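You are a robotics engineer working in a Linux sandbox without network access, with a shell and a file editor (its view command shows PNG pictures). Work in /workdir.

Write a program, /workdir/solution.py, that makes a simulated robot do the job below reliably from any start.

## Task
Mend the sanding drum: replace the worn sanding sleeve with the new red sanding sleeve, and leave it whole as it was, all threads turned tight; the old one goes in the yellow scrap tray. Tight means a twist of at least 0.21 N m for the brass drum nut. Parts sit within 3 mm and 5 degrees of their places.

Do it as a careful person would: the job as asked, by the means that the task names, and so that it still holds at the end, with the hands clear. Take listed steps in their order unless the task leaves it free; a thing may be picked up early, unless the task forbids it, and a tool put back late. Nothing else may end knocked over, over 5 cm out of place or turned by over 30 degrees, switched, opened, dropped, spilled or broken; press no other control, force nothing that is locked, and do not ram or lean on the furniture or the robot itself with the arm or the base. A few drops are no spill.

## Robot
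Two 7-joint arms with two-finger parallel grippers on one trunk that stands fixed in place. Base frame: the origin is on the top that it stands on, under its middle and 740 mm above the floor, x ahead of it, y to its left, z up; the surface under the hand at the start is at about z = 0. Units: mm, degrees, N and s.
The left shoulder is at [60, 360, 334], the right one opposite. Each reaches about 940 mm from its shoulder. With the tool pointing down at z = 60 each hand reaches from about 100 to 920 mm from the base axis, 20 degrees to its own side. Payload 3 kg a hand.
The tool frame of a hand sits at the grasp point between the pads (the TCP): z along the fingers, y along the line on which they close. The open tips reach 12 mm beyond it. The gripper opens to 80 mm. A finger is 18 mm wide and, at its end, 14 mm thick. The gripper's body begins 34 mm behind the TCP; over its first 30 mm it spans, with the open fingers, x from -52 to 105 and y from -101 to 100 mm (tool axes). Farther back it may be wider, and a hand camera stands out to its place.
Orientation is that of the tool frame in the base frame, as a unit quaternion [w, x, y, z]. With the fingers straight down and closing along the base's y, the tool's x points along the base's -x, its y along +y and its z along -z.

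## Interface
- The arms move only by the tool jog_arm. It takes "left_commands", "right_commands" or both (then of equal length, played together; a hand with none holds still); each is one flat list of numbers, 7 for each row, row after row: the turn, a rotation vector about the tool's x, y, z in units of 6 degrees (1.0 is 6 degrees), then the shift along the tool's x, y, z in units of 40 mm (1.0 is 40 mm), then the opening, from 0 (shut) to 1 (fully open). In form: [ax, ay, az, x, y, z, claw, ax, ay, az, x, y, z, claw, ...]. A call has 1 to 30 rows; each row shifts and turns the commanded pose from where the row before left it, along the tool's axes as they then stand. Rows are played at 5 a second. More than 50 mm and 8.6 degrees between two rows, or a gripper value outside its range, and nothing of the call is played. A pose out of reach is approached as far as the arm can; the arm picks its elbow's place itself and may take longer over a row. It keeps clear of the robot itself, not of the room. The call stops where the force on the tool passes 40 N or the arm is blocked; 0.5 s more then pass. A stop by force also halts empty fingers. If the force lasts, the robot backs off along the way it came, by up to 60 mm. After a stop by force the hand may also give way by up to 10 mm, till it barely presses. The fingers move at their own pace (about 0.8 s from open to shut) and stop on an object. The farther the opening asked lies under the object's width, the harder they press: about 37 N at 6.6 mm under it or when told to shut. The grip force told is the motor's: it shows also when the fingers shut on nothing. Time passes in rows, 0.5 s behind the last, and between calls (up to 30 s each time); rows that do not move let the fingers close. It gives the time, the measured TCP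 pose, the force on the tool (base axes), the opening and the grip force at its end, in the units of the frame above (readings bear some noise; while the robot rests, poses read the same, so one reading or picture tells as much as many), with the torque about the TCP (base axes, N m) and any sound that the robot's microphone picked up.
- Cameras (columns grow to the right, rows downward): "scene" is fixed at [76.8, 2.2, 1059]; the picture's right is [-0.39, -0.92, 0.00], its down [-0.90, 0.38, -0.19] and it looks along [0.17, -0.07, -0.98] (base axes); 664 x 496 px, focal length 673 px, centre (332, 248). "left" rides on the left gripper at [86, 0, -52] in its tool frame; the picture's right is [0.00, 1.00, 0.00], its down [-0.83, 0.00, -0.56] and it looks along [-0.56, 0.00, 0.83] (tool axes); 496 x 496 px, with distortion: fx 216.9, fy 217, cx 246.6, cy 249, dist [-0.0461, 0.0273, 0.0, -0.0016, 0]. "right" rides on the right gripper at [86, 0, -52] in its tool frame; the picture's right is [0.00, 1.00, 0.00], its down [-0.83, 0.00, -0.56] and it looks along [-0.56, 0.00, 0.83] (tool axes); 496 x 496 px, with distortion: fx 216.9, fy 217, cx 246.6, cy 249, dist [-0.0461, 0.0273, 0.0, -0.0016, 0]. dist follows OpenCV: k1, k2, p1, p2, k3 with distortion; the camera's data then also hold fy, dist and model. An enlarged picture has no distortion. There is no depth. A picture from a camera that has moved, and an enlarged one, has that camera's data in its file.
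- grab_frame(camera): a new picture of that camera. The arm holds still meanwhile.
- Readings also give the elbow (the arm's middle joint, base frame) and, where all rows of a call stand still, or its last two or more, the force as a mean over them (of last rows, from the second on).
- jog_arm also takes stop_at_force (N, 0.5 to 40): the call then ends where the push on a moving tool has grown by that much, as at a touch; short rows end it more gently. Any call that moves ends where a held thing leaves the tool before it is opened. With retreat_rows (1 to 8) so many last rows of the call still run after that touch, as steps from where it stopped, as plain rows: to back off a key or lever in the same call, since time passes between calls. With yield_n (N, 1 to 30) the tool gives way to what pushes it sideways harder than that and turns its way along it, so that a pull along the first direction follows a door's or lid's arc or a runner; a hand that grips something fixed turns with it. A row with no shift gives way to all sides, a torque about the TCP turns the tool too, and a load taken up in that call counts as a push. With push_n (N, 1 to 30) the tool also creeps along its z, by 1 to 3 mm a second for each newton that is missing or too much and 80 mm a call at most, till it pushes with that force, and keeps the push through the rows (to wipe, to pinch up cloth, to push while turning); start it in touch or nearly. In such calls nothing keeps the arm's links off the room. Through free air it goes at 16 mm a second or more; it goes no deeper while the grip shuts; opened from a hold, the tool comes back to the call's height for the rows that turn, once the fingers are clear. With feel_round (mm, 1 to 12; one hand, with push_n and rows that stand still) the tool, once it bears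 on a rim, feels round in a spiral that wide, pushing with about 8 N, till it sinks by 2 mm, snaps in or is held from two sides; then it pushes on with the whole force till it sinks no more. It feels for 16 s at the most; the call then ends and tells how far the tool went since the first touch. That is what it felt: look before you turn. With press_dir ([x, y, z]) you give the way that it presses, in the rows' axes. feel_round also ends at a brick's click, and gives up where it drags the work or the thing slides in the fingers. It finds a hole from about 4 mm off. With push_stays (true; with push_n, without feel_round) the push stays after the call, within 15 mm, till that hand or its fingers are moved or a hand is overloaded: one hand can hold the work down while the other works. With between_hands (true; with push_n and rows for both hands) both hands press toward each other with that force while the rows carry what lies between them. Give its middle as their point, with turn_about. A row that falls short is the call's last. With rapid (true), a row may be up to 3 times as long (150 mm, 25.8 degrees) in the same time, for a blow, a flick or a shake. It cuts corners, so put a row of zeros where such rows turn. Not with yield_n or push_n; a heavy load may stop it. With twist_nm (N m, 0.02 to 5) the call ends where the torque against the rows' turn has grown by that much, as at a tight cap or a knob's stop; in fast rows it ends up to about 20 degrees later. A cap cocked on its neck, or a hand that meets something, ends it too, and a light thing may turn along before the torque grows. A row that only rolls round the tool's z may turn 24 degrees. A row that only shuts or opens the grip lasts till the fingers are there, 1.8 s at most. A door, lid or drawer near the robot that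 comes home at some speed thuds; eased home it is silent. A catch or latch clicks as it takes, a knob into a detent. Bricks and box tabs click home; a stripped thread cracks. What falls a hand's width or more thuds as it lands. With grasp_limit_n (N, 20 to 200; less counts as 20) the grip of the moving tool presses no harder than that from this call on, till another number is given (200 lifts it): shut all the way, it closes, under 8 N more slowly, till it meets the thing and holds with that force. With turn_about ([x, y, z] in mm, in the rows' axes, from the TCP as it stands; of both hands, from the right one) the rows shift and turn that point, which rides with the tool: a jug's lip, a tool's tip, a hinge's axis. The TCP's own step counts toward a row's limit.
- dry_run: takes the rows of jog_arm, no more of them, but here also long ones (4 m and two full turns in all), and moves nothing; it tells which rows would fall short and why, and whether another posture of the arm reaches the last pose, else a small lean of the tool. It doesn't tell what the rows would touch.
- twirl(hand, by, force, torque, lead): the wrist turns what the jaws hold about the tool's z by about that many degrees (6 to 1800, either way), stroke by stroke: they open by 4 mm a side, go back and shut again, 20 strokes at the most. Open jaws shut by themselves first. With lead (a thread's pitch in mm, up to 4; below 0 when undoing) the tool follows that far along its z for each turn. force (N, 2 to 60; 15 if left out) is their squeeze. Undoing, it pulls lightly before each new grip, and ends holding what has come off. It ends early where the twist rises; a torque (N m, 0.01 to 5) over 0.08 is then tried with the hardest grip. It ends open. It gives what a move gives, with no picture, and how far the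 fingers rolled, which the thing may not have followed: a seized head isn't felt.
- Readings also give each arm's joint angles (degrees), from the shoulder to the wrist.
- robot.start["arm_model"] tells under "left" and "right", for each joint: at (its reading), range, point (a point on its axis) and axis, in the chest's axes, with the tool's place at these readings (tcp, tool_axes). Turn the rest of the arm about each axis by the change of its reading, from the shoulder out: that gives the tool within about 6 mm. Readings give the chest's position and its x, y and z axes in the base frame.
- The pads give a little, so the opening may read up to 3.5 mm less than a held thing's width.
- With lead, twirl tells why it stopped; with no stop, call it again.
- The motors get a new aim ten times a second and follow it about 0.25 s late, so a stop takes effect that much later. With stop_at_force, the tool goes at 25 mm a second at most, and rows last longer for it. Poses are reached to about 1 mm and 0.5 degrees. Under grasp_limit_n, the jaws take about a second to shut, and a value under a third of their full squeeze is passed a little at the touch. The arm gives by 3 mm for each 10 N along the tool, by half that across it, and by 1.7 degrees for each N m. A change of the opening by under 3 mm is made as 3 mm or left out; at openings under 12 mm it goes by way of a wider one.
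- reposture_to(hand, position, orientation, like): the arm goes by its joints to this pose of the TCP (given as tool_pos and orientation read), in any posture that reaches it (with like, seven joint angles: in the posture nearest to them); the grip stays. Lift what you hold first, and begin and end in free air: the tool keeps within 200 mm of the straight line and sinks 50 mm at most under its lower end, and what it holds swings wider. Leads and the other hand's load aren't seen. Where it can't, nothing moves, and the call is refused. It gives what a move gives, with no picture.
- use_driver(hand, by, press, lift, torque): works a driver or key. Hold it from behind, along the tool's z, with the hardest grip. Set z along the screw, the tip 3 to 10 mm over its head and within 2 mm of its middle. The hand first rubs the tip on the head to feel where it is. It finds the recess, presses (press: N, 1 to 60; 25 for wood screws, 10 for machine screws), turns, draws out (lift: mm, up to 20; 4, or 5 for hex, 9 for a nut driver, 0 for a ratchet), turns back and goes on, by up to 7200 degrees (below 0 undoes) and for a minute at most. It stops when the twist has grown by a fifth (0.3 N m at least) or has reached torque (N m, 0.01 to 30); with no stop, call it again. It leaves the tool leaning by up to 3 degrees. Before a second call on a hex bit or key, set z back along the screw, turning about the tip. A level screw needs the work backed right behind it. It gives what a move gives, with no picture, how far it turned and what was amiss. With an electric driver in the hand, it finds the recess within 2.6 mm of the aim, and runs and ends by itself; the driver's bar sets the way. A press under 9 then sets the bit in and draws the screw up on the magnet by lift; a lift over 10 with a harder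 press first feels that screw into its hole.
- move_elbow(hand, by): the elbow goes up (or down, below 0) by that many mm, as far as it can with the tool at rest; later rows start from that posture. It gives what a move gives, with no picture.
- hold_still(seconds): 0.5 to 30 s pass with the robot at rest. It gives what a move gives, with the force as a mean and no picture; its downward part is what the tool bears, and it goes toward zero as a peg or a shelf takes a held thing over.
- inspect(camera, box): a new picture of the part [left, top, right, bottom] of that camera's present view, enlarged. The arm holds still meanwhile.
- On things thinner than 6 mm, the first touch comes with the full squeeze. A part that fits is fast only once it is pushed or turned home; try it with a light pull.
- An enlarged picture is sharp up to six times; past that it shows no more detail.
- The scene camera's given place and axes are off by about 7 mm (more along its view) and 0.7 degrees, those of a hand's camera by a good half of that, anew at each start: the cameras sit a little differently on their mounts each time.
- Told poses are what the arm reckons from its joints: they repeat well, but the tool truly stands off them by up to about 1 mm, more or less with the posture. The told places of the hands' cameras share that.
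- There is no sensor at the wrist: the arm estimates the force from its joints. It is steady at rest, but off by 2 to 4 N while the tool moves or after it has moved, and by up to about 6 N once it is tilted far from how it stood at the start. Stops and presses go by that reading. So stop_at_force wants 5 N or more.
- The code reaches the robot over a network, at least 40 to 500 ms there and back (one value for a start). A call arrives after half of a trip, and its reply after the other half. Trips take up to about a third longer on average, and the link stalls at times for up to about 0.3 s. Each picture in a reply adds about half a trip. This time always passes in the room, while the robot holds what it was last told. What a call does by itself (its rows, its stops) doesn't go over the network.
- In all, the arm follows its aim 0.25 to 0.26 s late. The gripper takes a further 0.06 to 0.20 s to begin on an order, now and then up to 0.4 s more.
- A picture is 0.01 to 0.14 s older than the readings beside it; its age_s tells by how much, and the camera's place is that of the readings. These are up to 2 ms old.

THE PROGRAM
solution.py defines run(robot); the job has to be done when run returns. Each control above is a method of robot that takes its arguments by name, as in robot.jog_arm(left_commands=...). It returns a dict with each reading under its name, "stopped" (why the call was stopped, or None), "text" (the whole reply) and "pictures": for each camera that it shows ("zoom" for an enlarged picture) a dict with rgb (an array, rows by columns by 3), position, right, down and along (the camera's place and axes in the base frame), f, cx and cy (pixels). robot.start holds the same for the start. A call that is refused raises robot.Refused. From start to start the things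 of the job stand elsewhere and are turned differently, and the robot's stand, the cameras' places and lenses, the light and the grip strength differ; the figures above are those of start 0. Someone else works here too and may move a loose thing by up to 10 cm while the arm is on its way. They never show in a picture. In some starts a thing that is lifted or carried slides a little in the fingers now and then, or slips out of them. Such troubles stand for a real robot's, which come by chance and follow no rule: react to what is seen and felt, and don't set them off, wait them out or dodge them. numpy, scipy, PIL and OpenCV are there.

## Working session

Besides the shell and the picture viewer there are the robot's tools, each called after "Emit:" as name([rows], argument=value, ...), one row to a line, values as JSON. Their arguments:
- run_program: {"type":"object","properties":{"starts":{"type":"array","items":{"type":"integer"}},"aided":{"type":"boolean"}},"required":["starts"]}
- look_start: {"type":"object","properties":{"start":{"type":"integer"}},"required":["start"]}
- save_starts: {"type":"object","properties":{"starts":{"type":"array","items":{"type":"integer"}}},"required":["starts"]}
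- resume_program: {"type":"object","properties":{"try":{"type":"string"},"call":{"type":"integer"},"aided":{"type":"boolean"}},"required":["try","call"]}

Start 0 reads:
time: 0.0
left_tool_pos: [575.0, 191.8, 330.3]
left_orientation: [0.001, 0.0, 1.0, 0.0]
left_force: [0.0, -0.2, -0.1]
left_moment: [0.02, 0.0, 0.0]
left_gripper_width: 80.0
left_finger_force: 0.1
left_joint angles: [11.8, -0.8, 6.3, 119.9, 0.1, 60.9, 18.0]
left_elbow: [134.0, 335.0, 651.1]
right_tool_pos: [480.5, -252.4, 381.1]
right_orientation: [-0.001, 0.0, 1.0, 0.0]
right_force: [0.0, 0.0, 0.0]
right_moment: [0.0, -0.01, -0.01]
right_gripper_width: 80.0
right_finger_force: 0.1
right_joint angles: [6.8, -21.8, 6.7, 134.1, 2.7, 67.8, 12.1]
right_elbow: [18.0, -355.1, 658.0]
chest position: [-0.1, -0.1, 333.8]
chest axes: [[1.0, 0.0, 0.0], [0.0, 1.0, 0.0], [0.0, 0.0, 1.0]]
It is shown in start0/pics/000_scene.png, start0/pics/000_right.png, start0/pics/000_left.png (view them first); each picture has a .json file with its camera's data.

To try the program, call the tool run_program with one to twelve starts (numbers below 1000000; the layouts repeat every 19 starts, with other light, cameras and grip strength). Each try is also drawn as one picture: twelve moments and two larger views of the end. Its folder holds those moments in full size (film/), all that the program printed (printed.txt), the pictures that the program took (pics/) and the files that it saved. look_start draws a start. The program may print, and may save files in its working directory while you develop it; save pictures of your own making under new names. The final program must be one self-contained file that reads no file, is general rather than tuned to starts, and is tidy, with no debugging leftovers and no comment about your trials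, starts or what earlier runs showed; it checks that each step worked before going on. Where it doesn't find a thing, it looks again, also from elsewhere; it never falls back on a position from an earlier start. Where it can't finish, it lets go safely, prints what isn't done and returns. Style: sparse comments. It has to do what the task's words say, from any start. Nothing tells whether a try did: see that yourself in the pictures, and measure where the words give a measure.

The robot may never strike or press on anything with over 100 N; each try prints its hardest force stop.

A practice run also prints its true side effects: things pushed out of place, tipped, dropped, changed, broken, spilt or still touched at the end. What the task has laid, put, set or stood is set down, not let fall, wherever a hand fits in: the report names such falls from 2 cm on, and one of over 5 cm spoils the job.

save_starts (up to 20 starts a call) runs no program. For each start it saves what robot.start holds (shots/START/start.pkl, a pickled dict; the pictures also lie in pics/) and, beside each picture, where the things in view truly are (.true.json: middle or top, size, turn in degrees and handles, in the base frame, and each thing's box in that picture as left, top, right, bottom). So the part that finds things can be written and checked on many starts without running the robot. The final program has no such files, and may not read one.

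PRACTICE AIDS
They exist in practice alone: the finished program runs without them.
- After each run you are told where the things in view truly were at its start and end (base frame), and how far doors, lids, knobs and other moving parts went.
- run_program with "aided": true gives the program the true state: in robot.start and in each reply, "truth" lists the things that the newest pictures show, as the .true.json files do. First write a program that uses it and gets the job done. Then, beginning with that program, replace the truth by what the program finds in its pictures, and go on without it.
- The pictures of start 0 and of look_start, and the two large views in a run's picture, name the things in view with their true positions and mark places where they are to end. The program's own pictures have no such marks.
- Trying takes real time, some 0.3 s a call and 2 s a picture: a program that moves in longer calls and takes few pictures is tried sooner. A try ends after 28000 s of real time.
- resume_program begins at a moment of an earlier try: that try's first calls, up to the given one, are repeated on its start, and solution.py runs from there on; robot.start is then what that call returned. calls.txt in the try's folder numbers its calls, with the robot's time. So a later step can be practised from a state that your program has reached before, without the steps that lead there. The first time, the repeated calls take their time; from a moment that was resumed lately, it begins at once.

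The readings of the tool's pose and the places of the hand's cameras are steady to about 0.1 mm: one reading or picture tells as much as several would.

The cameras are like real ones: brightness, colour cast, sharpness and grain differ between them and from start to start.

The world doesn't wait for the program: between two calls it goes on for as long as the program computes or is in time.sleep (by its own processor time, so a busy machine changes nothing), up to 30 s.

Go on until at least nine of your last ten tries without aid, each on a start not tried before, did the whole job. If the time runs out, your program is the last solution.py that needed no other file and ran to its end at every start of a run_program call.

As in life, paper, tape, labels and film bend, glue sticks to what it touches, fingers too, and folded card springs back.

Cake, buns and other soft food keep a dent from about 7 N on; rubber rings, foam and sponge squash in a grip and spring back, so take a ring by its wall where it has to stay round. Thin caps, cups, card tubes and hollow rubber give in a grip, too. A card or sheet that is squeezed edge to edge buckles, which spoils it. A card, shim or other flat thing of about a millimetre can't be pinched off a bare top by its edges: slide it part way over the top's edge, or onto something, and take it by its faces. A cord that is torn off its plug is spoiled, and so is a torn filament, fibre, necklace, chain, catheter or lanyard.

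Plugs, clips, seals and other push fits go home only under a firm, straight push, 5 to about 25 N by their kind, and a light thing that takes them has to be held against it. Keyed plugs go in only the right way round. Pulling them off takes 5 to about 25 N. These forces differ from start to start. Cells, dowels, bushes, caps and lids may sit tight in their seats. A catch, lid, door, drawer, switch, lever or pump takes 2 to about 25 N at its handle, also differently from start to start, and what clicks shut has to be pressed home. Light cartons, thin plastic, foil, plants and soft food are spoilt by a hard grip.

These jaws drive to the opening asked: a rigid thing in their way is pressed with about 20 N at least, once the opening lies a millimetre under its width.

```bash
cd /workdir; ls -laR . | head -50; cat start0/pics/*.json
```

```text
.:
total 16
drwxr-xr-x  4 agent agent 4096 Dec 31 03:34 .
drwxr-xr-x 22 root  root  4096 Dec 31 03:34 ..
drwxr-xr-x  2 agent agent 4096 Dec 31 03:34 pics
drwxr-xr-x  3 agent agent 4096 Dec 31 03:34 start0

./pics:
total 8
drwxr-xr-x 2 agent agent 4096 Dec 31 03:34 .
drwxr-xr-x 4 agent agent 4096 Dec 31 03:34 ..

./start0:
total 12
drwxr-xr-x 3 agent agent 4096 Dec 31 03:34 .
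drwxr-xr-x 4 agent agent 4096 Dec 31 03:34 ..
drwxr-xr-x 2 agent agent 4096 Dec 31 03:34 pics

./start0/pics:
total 1128
drwxr-xr-x 2 agent agent   4096 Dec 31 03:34 .
drwxr-xr-x 3 agent agent   4096 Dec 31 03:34 ..
-rw-r--r-- 1 agent agent    268 Jan  1  1970 000_left.json
-rw-r--r-- 1 agent agent 310103 Jan  1  1970 000_left.png
-rw-r--r-- 1 agent agent    266 Jan  1  1970 000_right.json
-rw-r--r-- 1 agent agent 318126 Jan  1  1970 000_right.png
-rw-r--r-- 1 agent agent    194 Jan  1  1970 000_scene.json
-rw-r--r-- 1 agent agent 499862 Jan  1  1970 000_scene.png
{"position": [489.0, 192.3, 381.6], "right": [0.0017, 1.0, 0.001], "down": [0.8257, -0.0019, 0.5641], "along": [0.5641, -0.0001, -0.8257], "f": 216.9, "cx": 246.6, "cy": 249.0, "fy": 217.0, "dist": [-0.0461, 0.0273, 0.0, -0.0016, 0], "model": "radial", "age_s": 0.087}{"position": [392.7, -251.5, 433.3], "right": [0.0013, 1.0, 0.0009], "down": [0.8271, -0.0016, 0.5621], "along": [0.5621, 0.0, -0.8271], "f": 216.9, "cx": 246.6, "cy": 249.0, "fy": 217.0, "dist": [-0.0461, 0.0273, 0.0, -0.0016, 0], "model": "radial", "age_s": 0.093}{"position": [76.8, 2.2, 1059.0], "right": [-0.3909, -0.9204, 0.0], "down": [-0.9038, 0.3838, -0.1892], "along": [0.1741, -0.0739, -0.9819], "f": 672.6, "cx": 332.0, "cy": 248.0, "age_s": 0.089}
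```

View /workdir/start0/pics/000_scene.png

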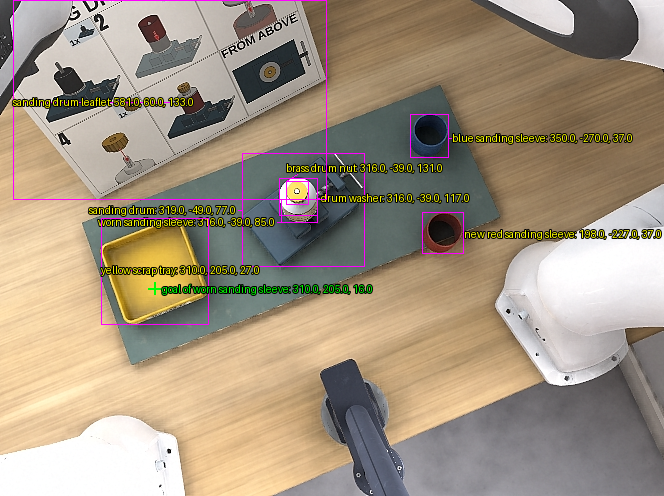

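View /workdir/start0/pics/000_right.png

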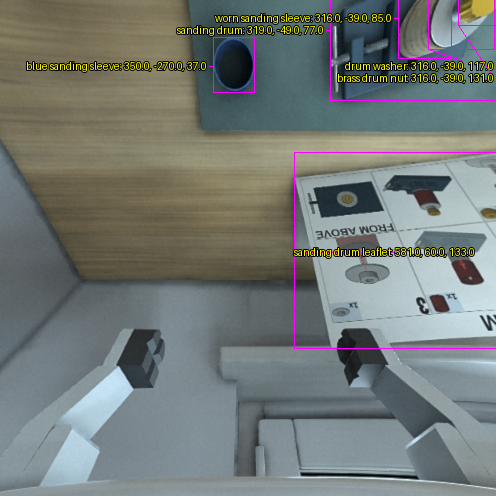

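View /workdir/start0/pics/000_left.png

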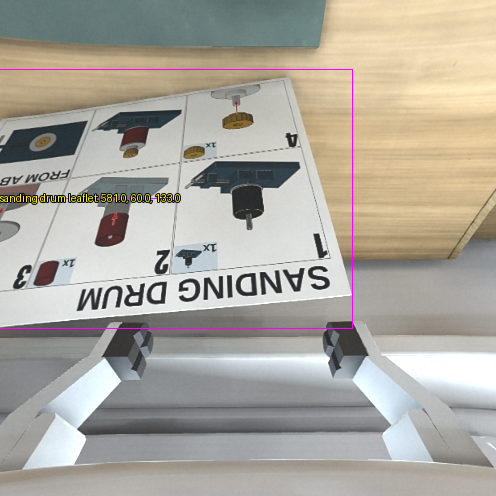

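Emit:
save_starts(starts=[0,1,2,3,4,5,6,7,8,9,10,11,12,13,14,15,16,17,18])

```text
shots/0: start.pkl, pics/000_scene.true.json, pics/000_right.true.json, pics/000_left.true.json
shots/1: start.pkl, pics/000_scene.true.json, pics/000_right.true.json, pics/000_left.true.json
shots/2: start.pkl, pics/000_scene.true.json, pics/000_right.true.json, pics/000_left.true.json
shots/3: start.pkl, pics/000_scene.true.json, pics/000_right.true.json, pics/000_left.true.json
shots/4: start.pkl, pics/000_scene.true.json, pics/000_right.true.json, pics/000_left.true.json
shots/5: start.pkl, pics/000_scene.true.json, pics/000_right.true.json, pics/000_left.true.json
shots/6: start.pkl, pics/000_scene.true.json, pics/000_right.true.json, pics/000_left.true.json
shots/7: start.pkl, pics/000_scene.true.json, pics/000_right.true.json, pics/000_left.true.json
shots/8: start.pkl, pics/000_scene.true.json, pics/000_right.true.json, pics/000_left.true.json
shots/9: start.pkl, pics/000_scene.true.json, pics/000_right.true.json, pics/000_left.true.json
shots/10: start.pkl, pics/000_scene.true.json, pics/000_right.true.json, pics/000_left.true.json
shots/11: start.pkl, pics/000_scene.true.json, pics/000_right.true.json, pics/000_left.true.json
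shots/12: start.pkl, pics/000_scene.true.json, pics/000_right.true.json, pics/000_left.true.json
shots/13: start.pkl, pics/000_scene.true.json, pics/000_right.true.json, pics/000_left.true.json
shots/14: start.pkl, pics/000_scene.true.json, pics/000_right.true.json, pics/000_left.true.json
shots/15: start.pkl, pics/000_scene.true.json, pics/000_right.true.json, pics/000_left.true.json
shots/16: start.pkl, pics/000_scene.true.json, pics/000_right.true.json, pics/000_left.true.json
shots/17: start.pkl, pics/000_scene.true.json, pics/000_right.true.json, pics/000_left.true.json
shots/18: start.pkl, pics/000_scene.true.json, pics/000_right.true.json, pics/000_left.true.json
```

```bash
cd /workdir; ls -R shots | head -40; nproc; free -g; python3 -c "import cv2, scipy, numpy, sys; print(cv2.__version__, scipy.__version__, numpy.__version__, sys.version)"
```

```text
shots:
0
1
10
11
12
13
14
15
16
17
18
2
3
4
5
6
7
8
9

shots/0:
pics
start.pkl

shots/0/pics:
000_left.json
000_left.png
000_left.true.json
000_right.json
000_right.png
000_right.true.json
000_scene.json
000_scene.png
000_scene.true.json

shots/1:
pics
start.pkl

2
               total        used        free      shared  buff/cache   available
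Mem:               3           0           3           0           0           3
Swap:              0           0           0
4.12.0 1.16.1 2.3.5 3.13.15 (main, Aug  5 2026, 12:25:43) [GCC 15.3.0]
```

```bash
cd /workdir; cat shots/0/pics/000_scene.true.json; echo; python3 -c "
import pickle
s=pickle.load(open('shots/0/start.pkl','rb'))
for k,v in s.items():
    if k=='pictures':
        for c,p in v.items(): print(c,{a:(b if a!='rgb' else b.shape) for a,b in p.items()})
    else: print(k,':',v)
"
python3 -c "
from PIL import Image
ims=[Image.open(f'shots/{i}/pics/000_scene.png') for i in range(19)]
for k in range(0,19,6):
    sub=ims[k:k+6]
    W=Image.new('RGB',(664*3,496*2))
    for j,im in enumerate(sub): W.paste(im,((j%3)*664,(j//3)*496))
    W.save(f'pics/m{k}.png')
"
```

```text
{"time_s": 0.0, "things": [{"name": "sanding drum", "centre": [319.0, -49.0, 77.0], "size": [182.0, 100.0, 129.0], "yaw": -74.0, "tilt": 0, "foot_top_z": [12.0, 141.0], "box": [242, 153, 364, 266]}, {"name": "new red sanding sleeve", "centre": [198.0, -227.0, 37.0], "size": [54.0, 54.0, 50.0], "yaw": 91.0, "tilt": 0, "foot_top_z": [12.0, 62.0], "box": [422, 212, 463, 253]}, {"name": "drum washer", "centre": [316.0, -39.0, 117.0], "size": [54.0, 54.0, 12.0], "yaw": -74.0, "tilt": 0, "foot_top_z": [111.0, 123.0], "box": [279, 178, 317, 215]}, {"name": "brass drum nut", "centre": [316.0, -39.0, 131.0], "size": [30.0, 30.0, 17.0], "yaw": -74.0, "tilt": 0, "foot_top_z": [123.0, 140.0], "box": [286, 181, 308, 204]}, {"name": "worn sanding sleeve", "centre": [316.0, -39.0, 85.0], "size": [54.0, 54.0, 50.0], "yaw": -74.0, "tilt": 0, "foot_top_z": [60.0, 110.0], "box": [281, 199, 317, 222]}, {"name": "yellow scrap tray", "top": [310.0, 205.0, 16.0], "size": [114.0, 114.0], "yaw": -90.0}, {"name":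 "sanding drum leaflet", "centre": [581.0, 60.0, 133.0], "size": [420.0, 193.0, 265.0], "yaw": -83.0, "tilt": 0, "foot_top_z": [0.0, 265.0], "box": [13, 0, 326, 199]}, {"name": "blue sanding sleeve", "centre": [350.0, -270.0, 37.0], "size": [54.0, 54.0, 50.0], "yaw": -90.0, "tilt": 0, "foot_top_z": [12.0, 62.0], "box": [410, 114, 448, 157]}, {"name": "yellow scrap tray", "centre": [310.0, 205.0, 27.0], "size": [130.0, 130.0, 30.0], "yaw": -90.0, "tilt": 0, "foot_top_z": [12.0, 42.0], "box": [101, 218, 208, 324]}]}
stopped : None
text : time: 0.0
left_tool_pos: [575.0, 191.8, 330.3]
left_orientation: [0.001, 0.0, 1.0, 0.0]
left_force: [0.0, -0.2, -0.1]
left_moment: [0.02, 0.0, 0.0]
left_gripper_width: 80.0
left_finger_force: 0.1
left_joint angles: [11.8, -0.8, 6.3, 119.9, 0.1, 60.9, 18.0]
left_elbow: [134.0, 335.0, 651.1]
right_tool_pos: [480.5, -252.4, 381.1]
right_orientation: [-0.001, 0.0, 1.0, 0.0]
right_force: [0.0, 0.0, 0.0]
right_moment: [0.0, -0.01, -0.01]
right_gripper_width: 80.0
right_finger_force: 0.1
right_joint angles: [6.8, -21.8, 6.7, 134.1, 2.7, 67.8, 12.1]
right_elbow: [18.0, -355.1, 658.0]
chest position: [-0.1, -0.1, 333.8]
chest axes: [[1.0, 0.0, 0.0], [0.0, 1.0, 0.0], [0.0, 0.0, 1.0]]
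time : 0.0
left_tool_pos : [575.0, 191.8, 330.3]
left_orientation : [0.001, 0.0, 1.0, 0.0]
left_force : [0.0, -0.2, -0.1]
left_moment : [0.02, 0.0, 0.0]
left_gripper_width : 80.0
left_finger_force : 0.1
left_joint angles : [11.8, -0.8, 6.3, 119.9, 0.1, 60.9, 18.0]
left_elbow : [134.0, 335.0, 651.1]
right_tool_pos : [480.5, -252.4, 381.1]
right_orientation : [-0.001, 0.0, 1.0, 0.0]
right_force : [0.0, 0.0, 0.0]
right_moment : [0.0, -0.01, -0.01]
right_gripper_width : 80.0
right_finger_force : 0.1
right_joint angles : [6.8, -21.8, 6.7, 134.1, 2.7, 67.8, 12.1]
right_elbow : [18.0, -355.1, 658.0]
chest position : [-0.1, -0.1, 333.8]
chest axes : [[1.0, 0.0, 0.0], [0.0, 1.0, 0.0], [0.0, 0.0, 1.0]]
scene {'position': array([  76.8,    2.2, 1059. ]), 'right': array([-0.3909, -0.9204,  0.    ]), 'down': array([-0.9038,  0.3838, -0.1892]), 'along': array([ 0.1741, -0.0739, -0.9819]), 'f': 672.6, 'cx': 332.0, 'cy': 248.0, 'age_s': 0.089, 'rgb': (496, 664, 3)}
right {'position': array([ 392.7, -251.5,  433.3]), 'right': array([1.3e-03, 1.0e+00, 9.0e-04]), 'down': array([ 0.8271, -0.0016,  0.5621]), 'along': array([ 0.5621,  0.    , -0.8271]), 'f': 216.9, 'cx': 246.6, 'cy': 249.0, 'fy': 217.0, 'dist': array([-0.0461,  0.0273,  0.    , -0.0016,  0.    ]), 'model': 'radial', 'age_s': 0.093, 'rgb': (496, 496, 3)}
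left {'position': array([489. , 192.3, 381.6]), 'right': array([0.0017, 1.    , 0.001 ]), 'down': array([ 0.8257, -0.0019,  0.5641]), 'along': array([ 5.641e-01, -1.000e-04, -8.257e-01]), 'f': 216.9, 'cx': 246.6, 'cy': 249.0, 'fy': 217.0, 'dist': array([-0.0461,  0.0273,  0.    , -0.0016,  0.    ]), 'model': 'radial', 'age_s': 0.087, 'rgb': (496, 496, 3)}
arm_model : {'left': {'at': [11.76, -0.84, 6.31, 119.86, 0.09, 60.91, 17.99], 'range': [[-164.0, 164.0], [-99.0, 99.0], [-164.0, 164.0], [6.0, 174.0], [-164.0, 164.0], [-33.0, 179.0], [-209.0, 119.0]], 'point': [[60.0, 360.0, 0.0], [60.0, 360.0, 0.0], [55.5, 360.9, 316.0], [133.9, 335.4, 317.2], [491.2, 219.0, 203.0], [491.2, 219.0, 203.0], [575.0, 191.7, 96.1]], 'axis': [[0.0, 0.0, -1.0], [0.2039, 0.979, 0.0], [0.0143, -0.003, -0.9999], [0.3102, 0.9507, 0.0016], [-0.8315, 0.2705, 0.4852], [0.3095, 0.9509, 0.0002], [-0.0011, 0.0001, 1.0]], 'slides': [False, False, False, False, False, False, False], 'tcp': [575.1, 191.7, -3.9], 'tool_axes': [[-1.0, 0.0006, -0.0011], [0.0006, 1.0, -0.0001], [0.0011, -0.0001, -1.0]]}, 'right': {'at': [6.84, -21.84, 6.72, 134.05, 2.69, 67.77, 12.08], 'range': [[-164.0, 164.0], [-99.0, 99.0], [-164.0, 164.0], [6.0, 174.0], [-164.0, 164.0], [-33.0, 179.0], [-209.0, 119.0]], 'point': [[60.0, -360.0, 0.0], [60.0, -360.0, 0.0], [-56.7, -374.0, 293.3], [17.6, -355.4, 323.8], [394.8, -270.9, 254.2], [394.8, -270.9, 254.2], [480.7, -252.5, 147.1]], 'axis': [[0.0, 0.0, 1.0], [-0.1191, 0.9929, 0.0], [-0.3694, -0.0443, 0.9282], [-0.226, 0.9732, -0.0435], [0.9047, 0.1931, -0.3798], [-0.2088, 0.978, -0.0001], [-0.0015, -0.0005, -1.0]], 'slides': [False, False, False, False, False, False, False], 'tcp': [480.6, -252.6, 47.1], 'tool_axes': [[-1.0, 0.0004, 0.0015], [0.0004, 1.0, -0.0005], [-0.0015, -0.0005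, -1.0]]}}
```

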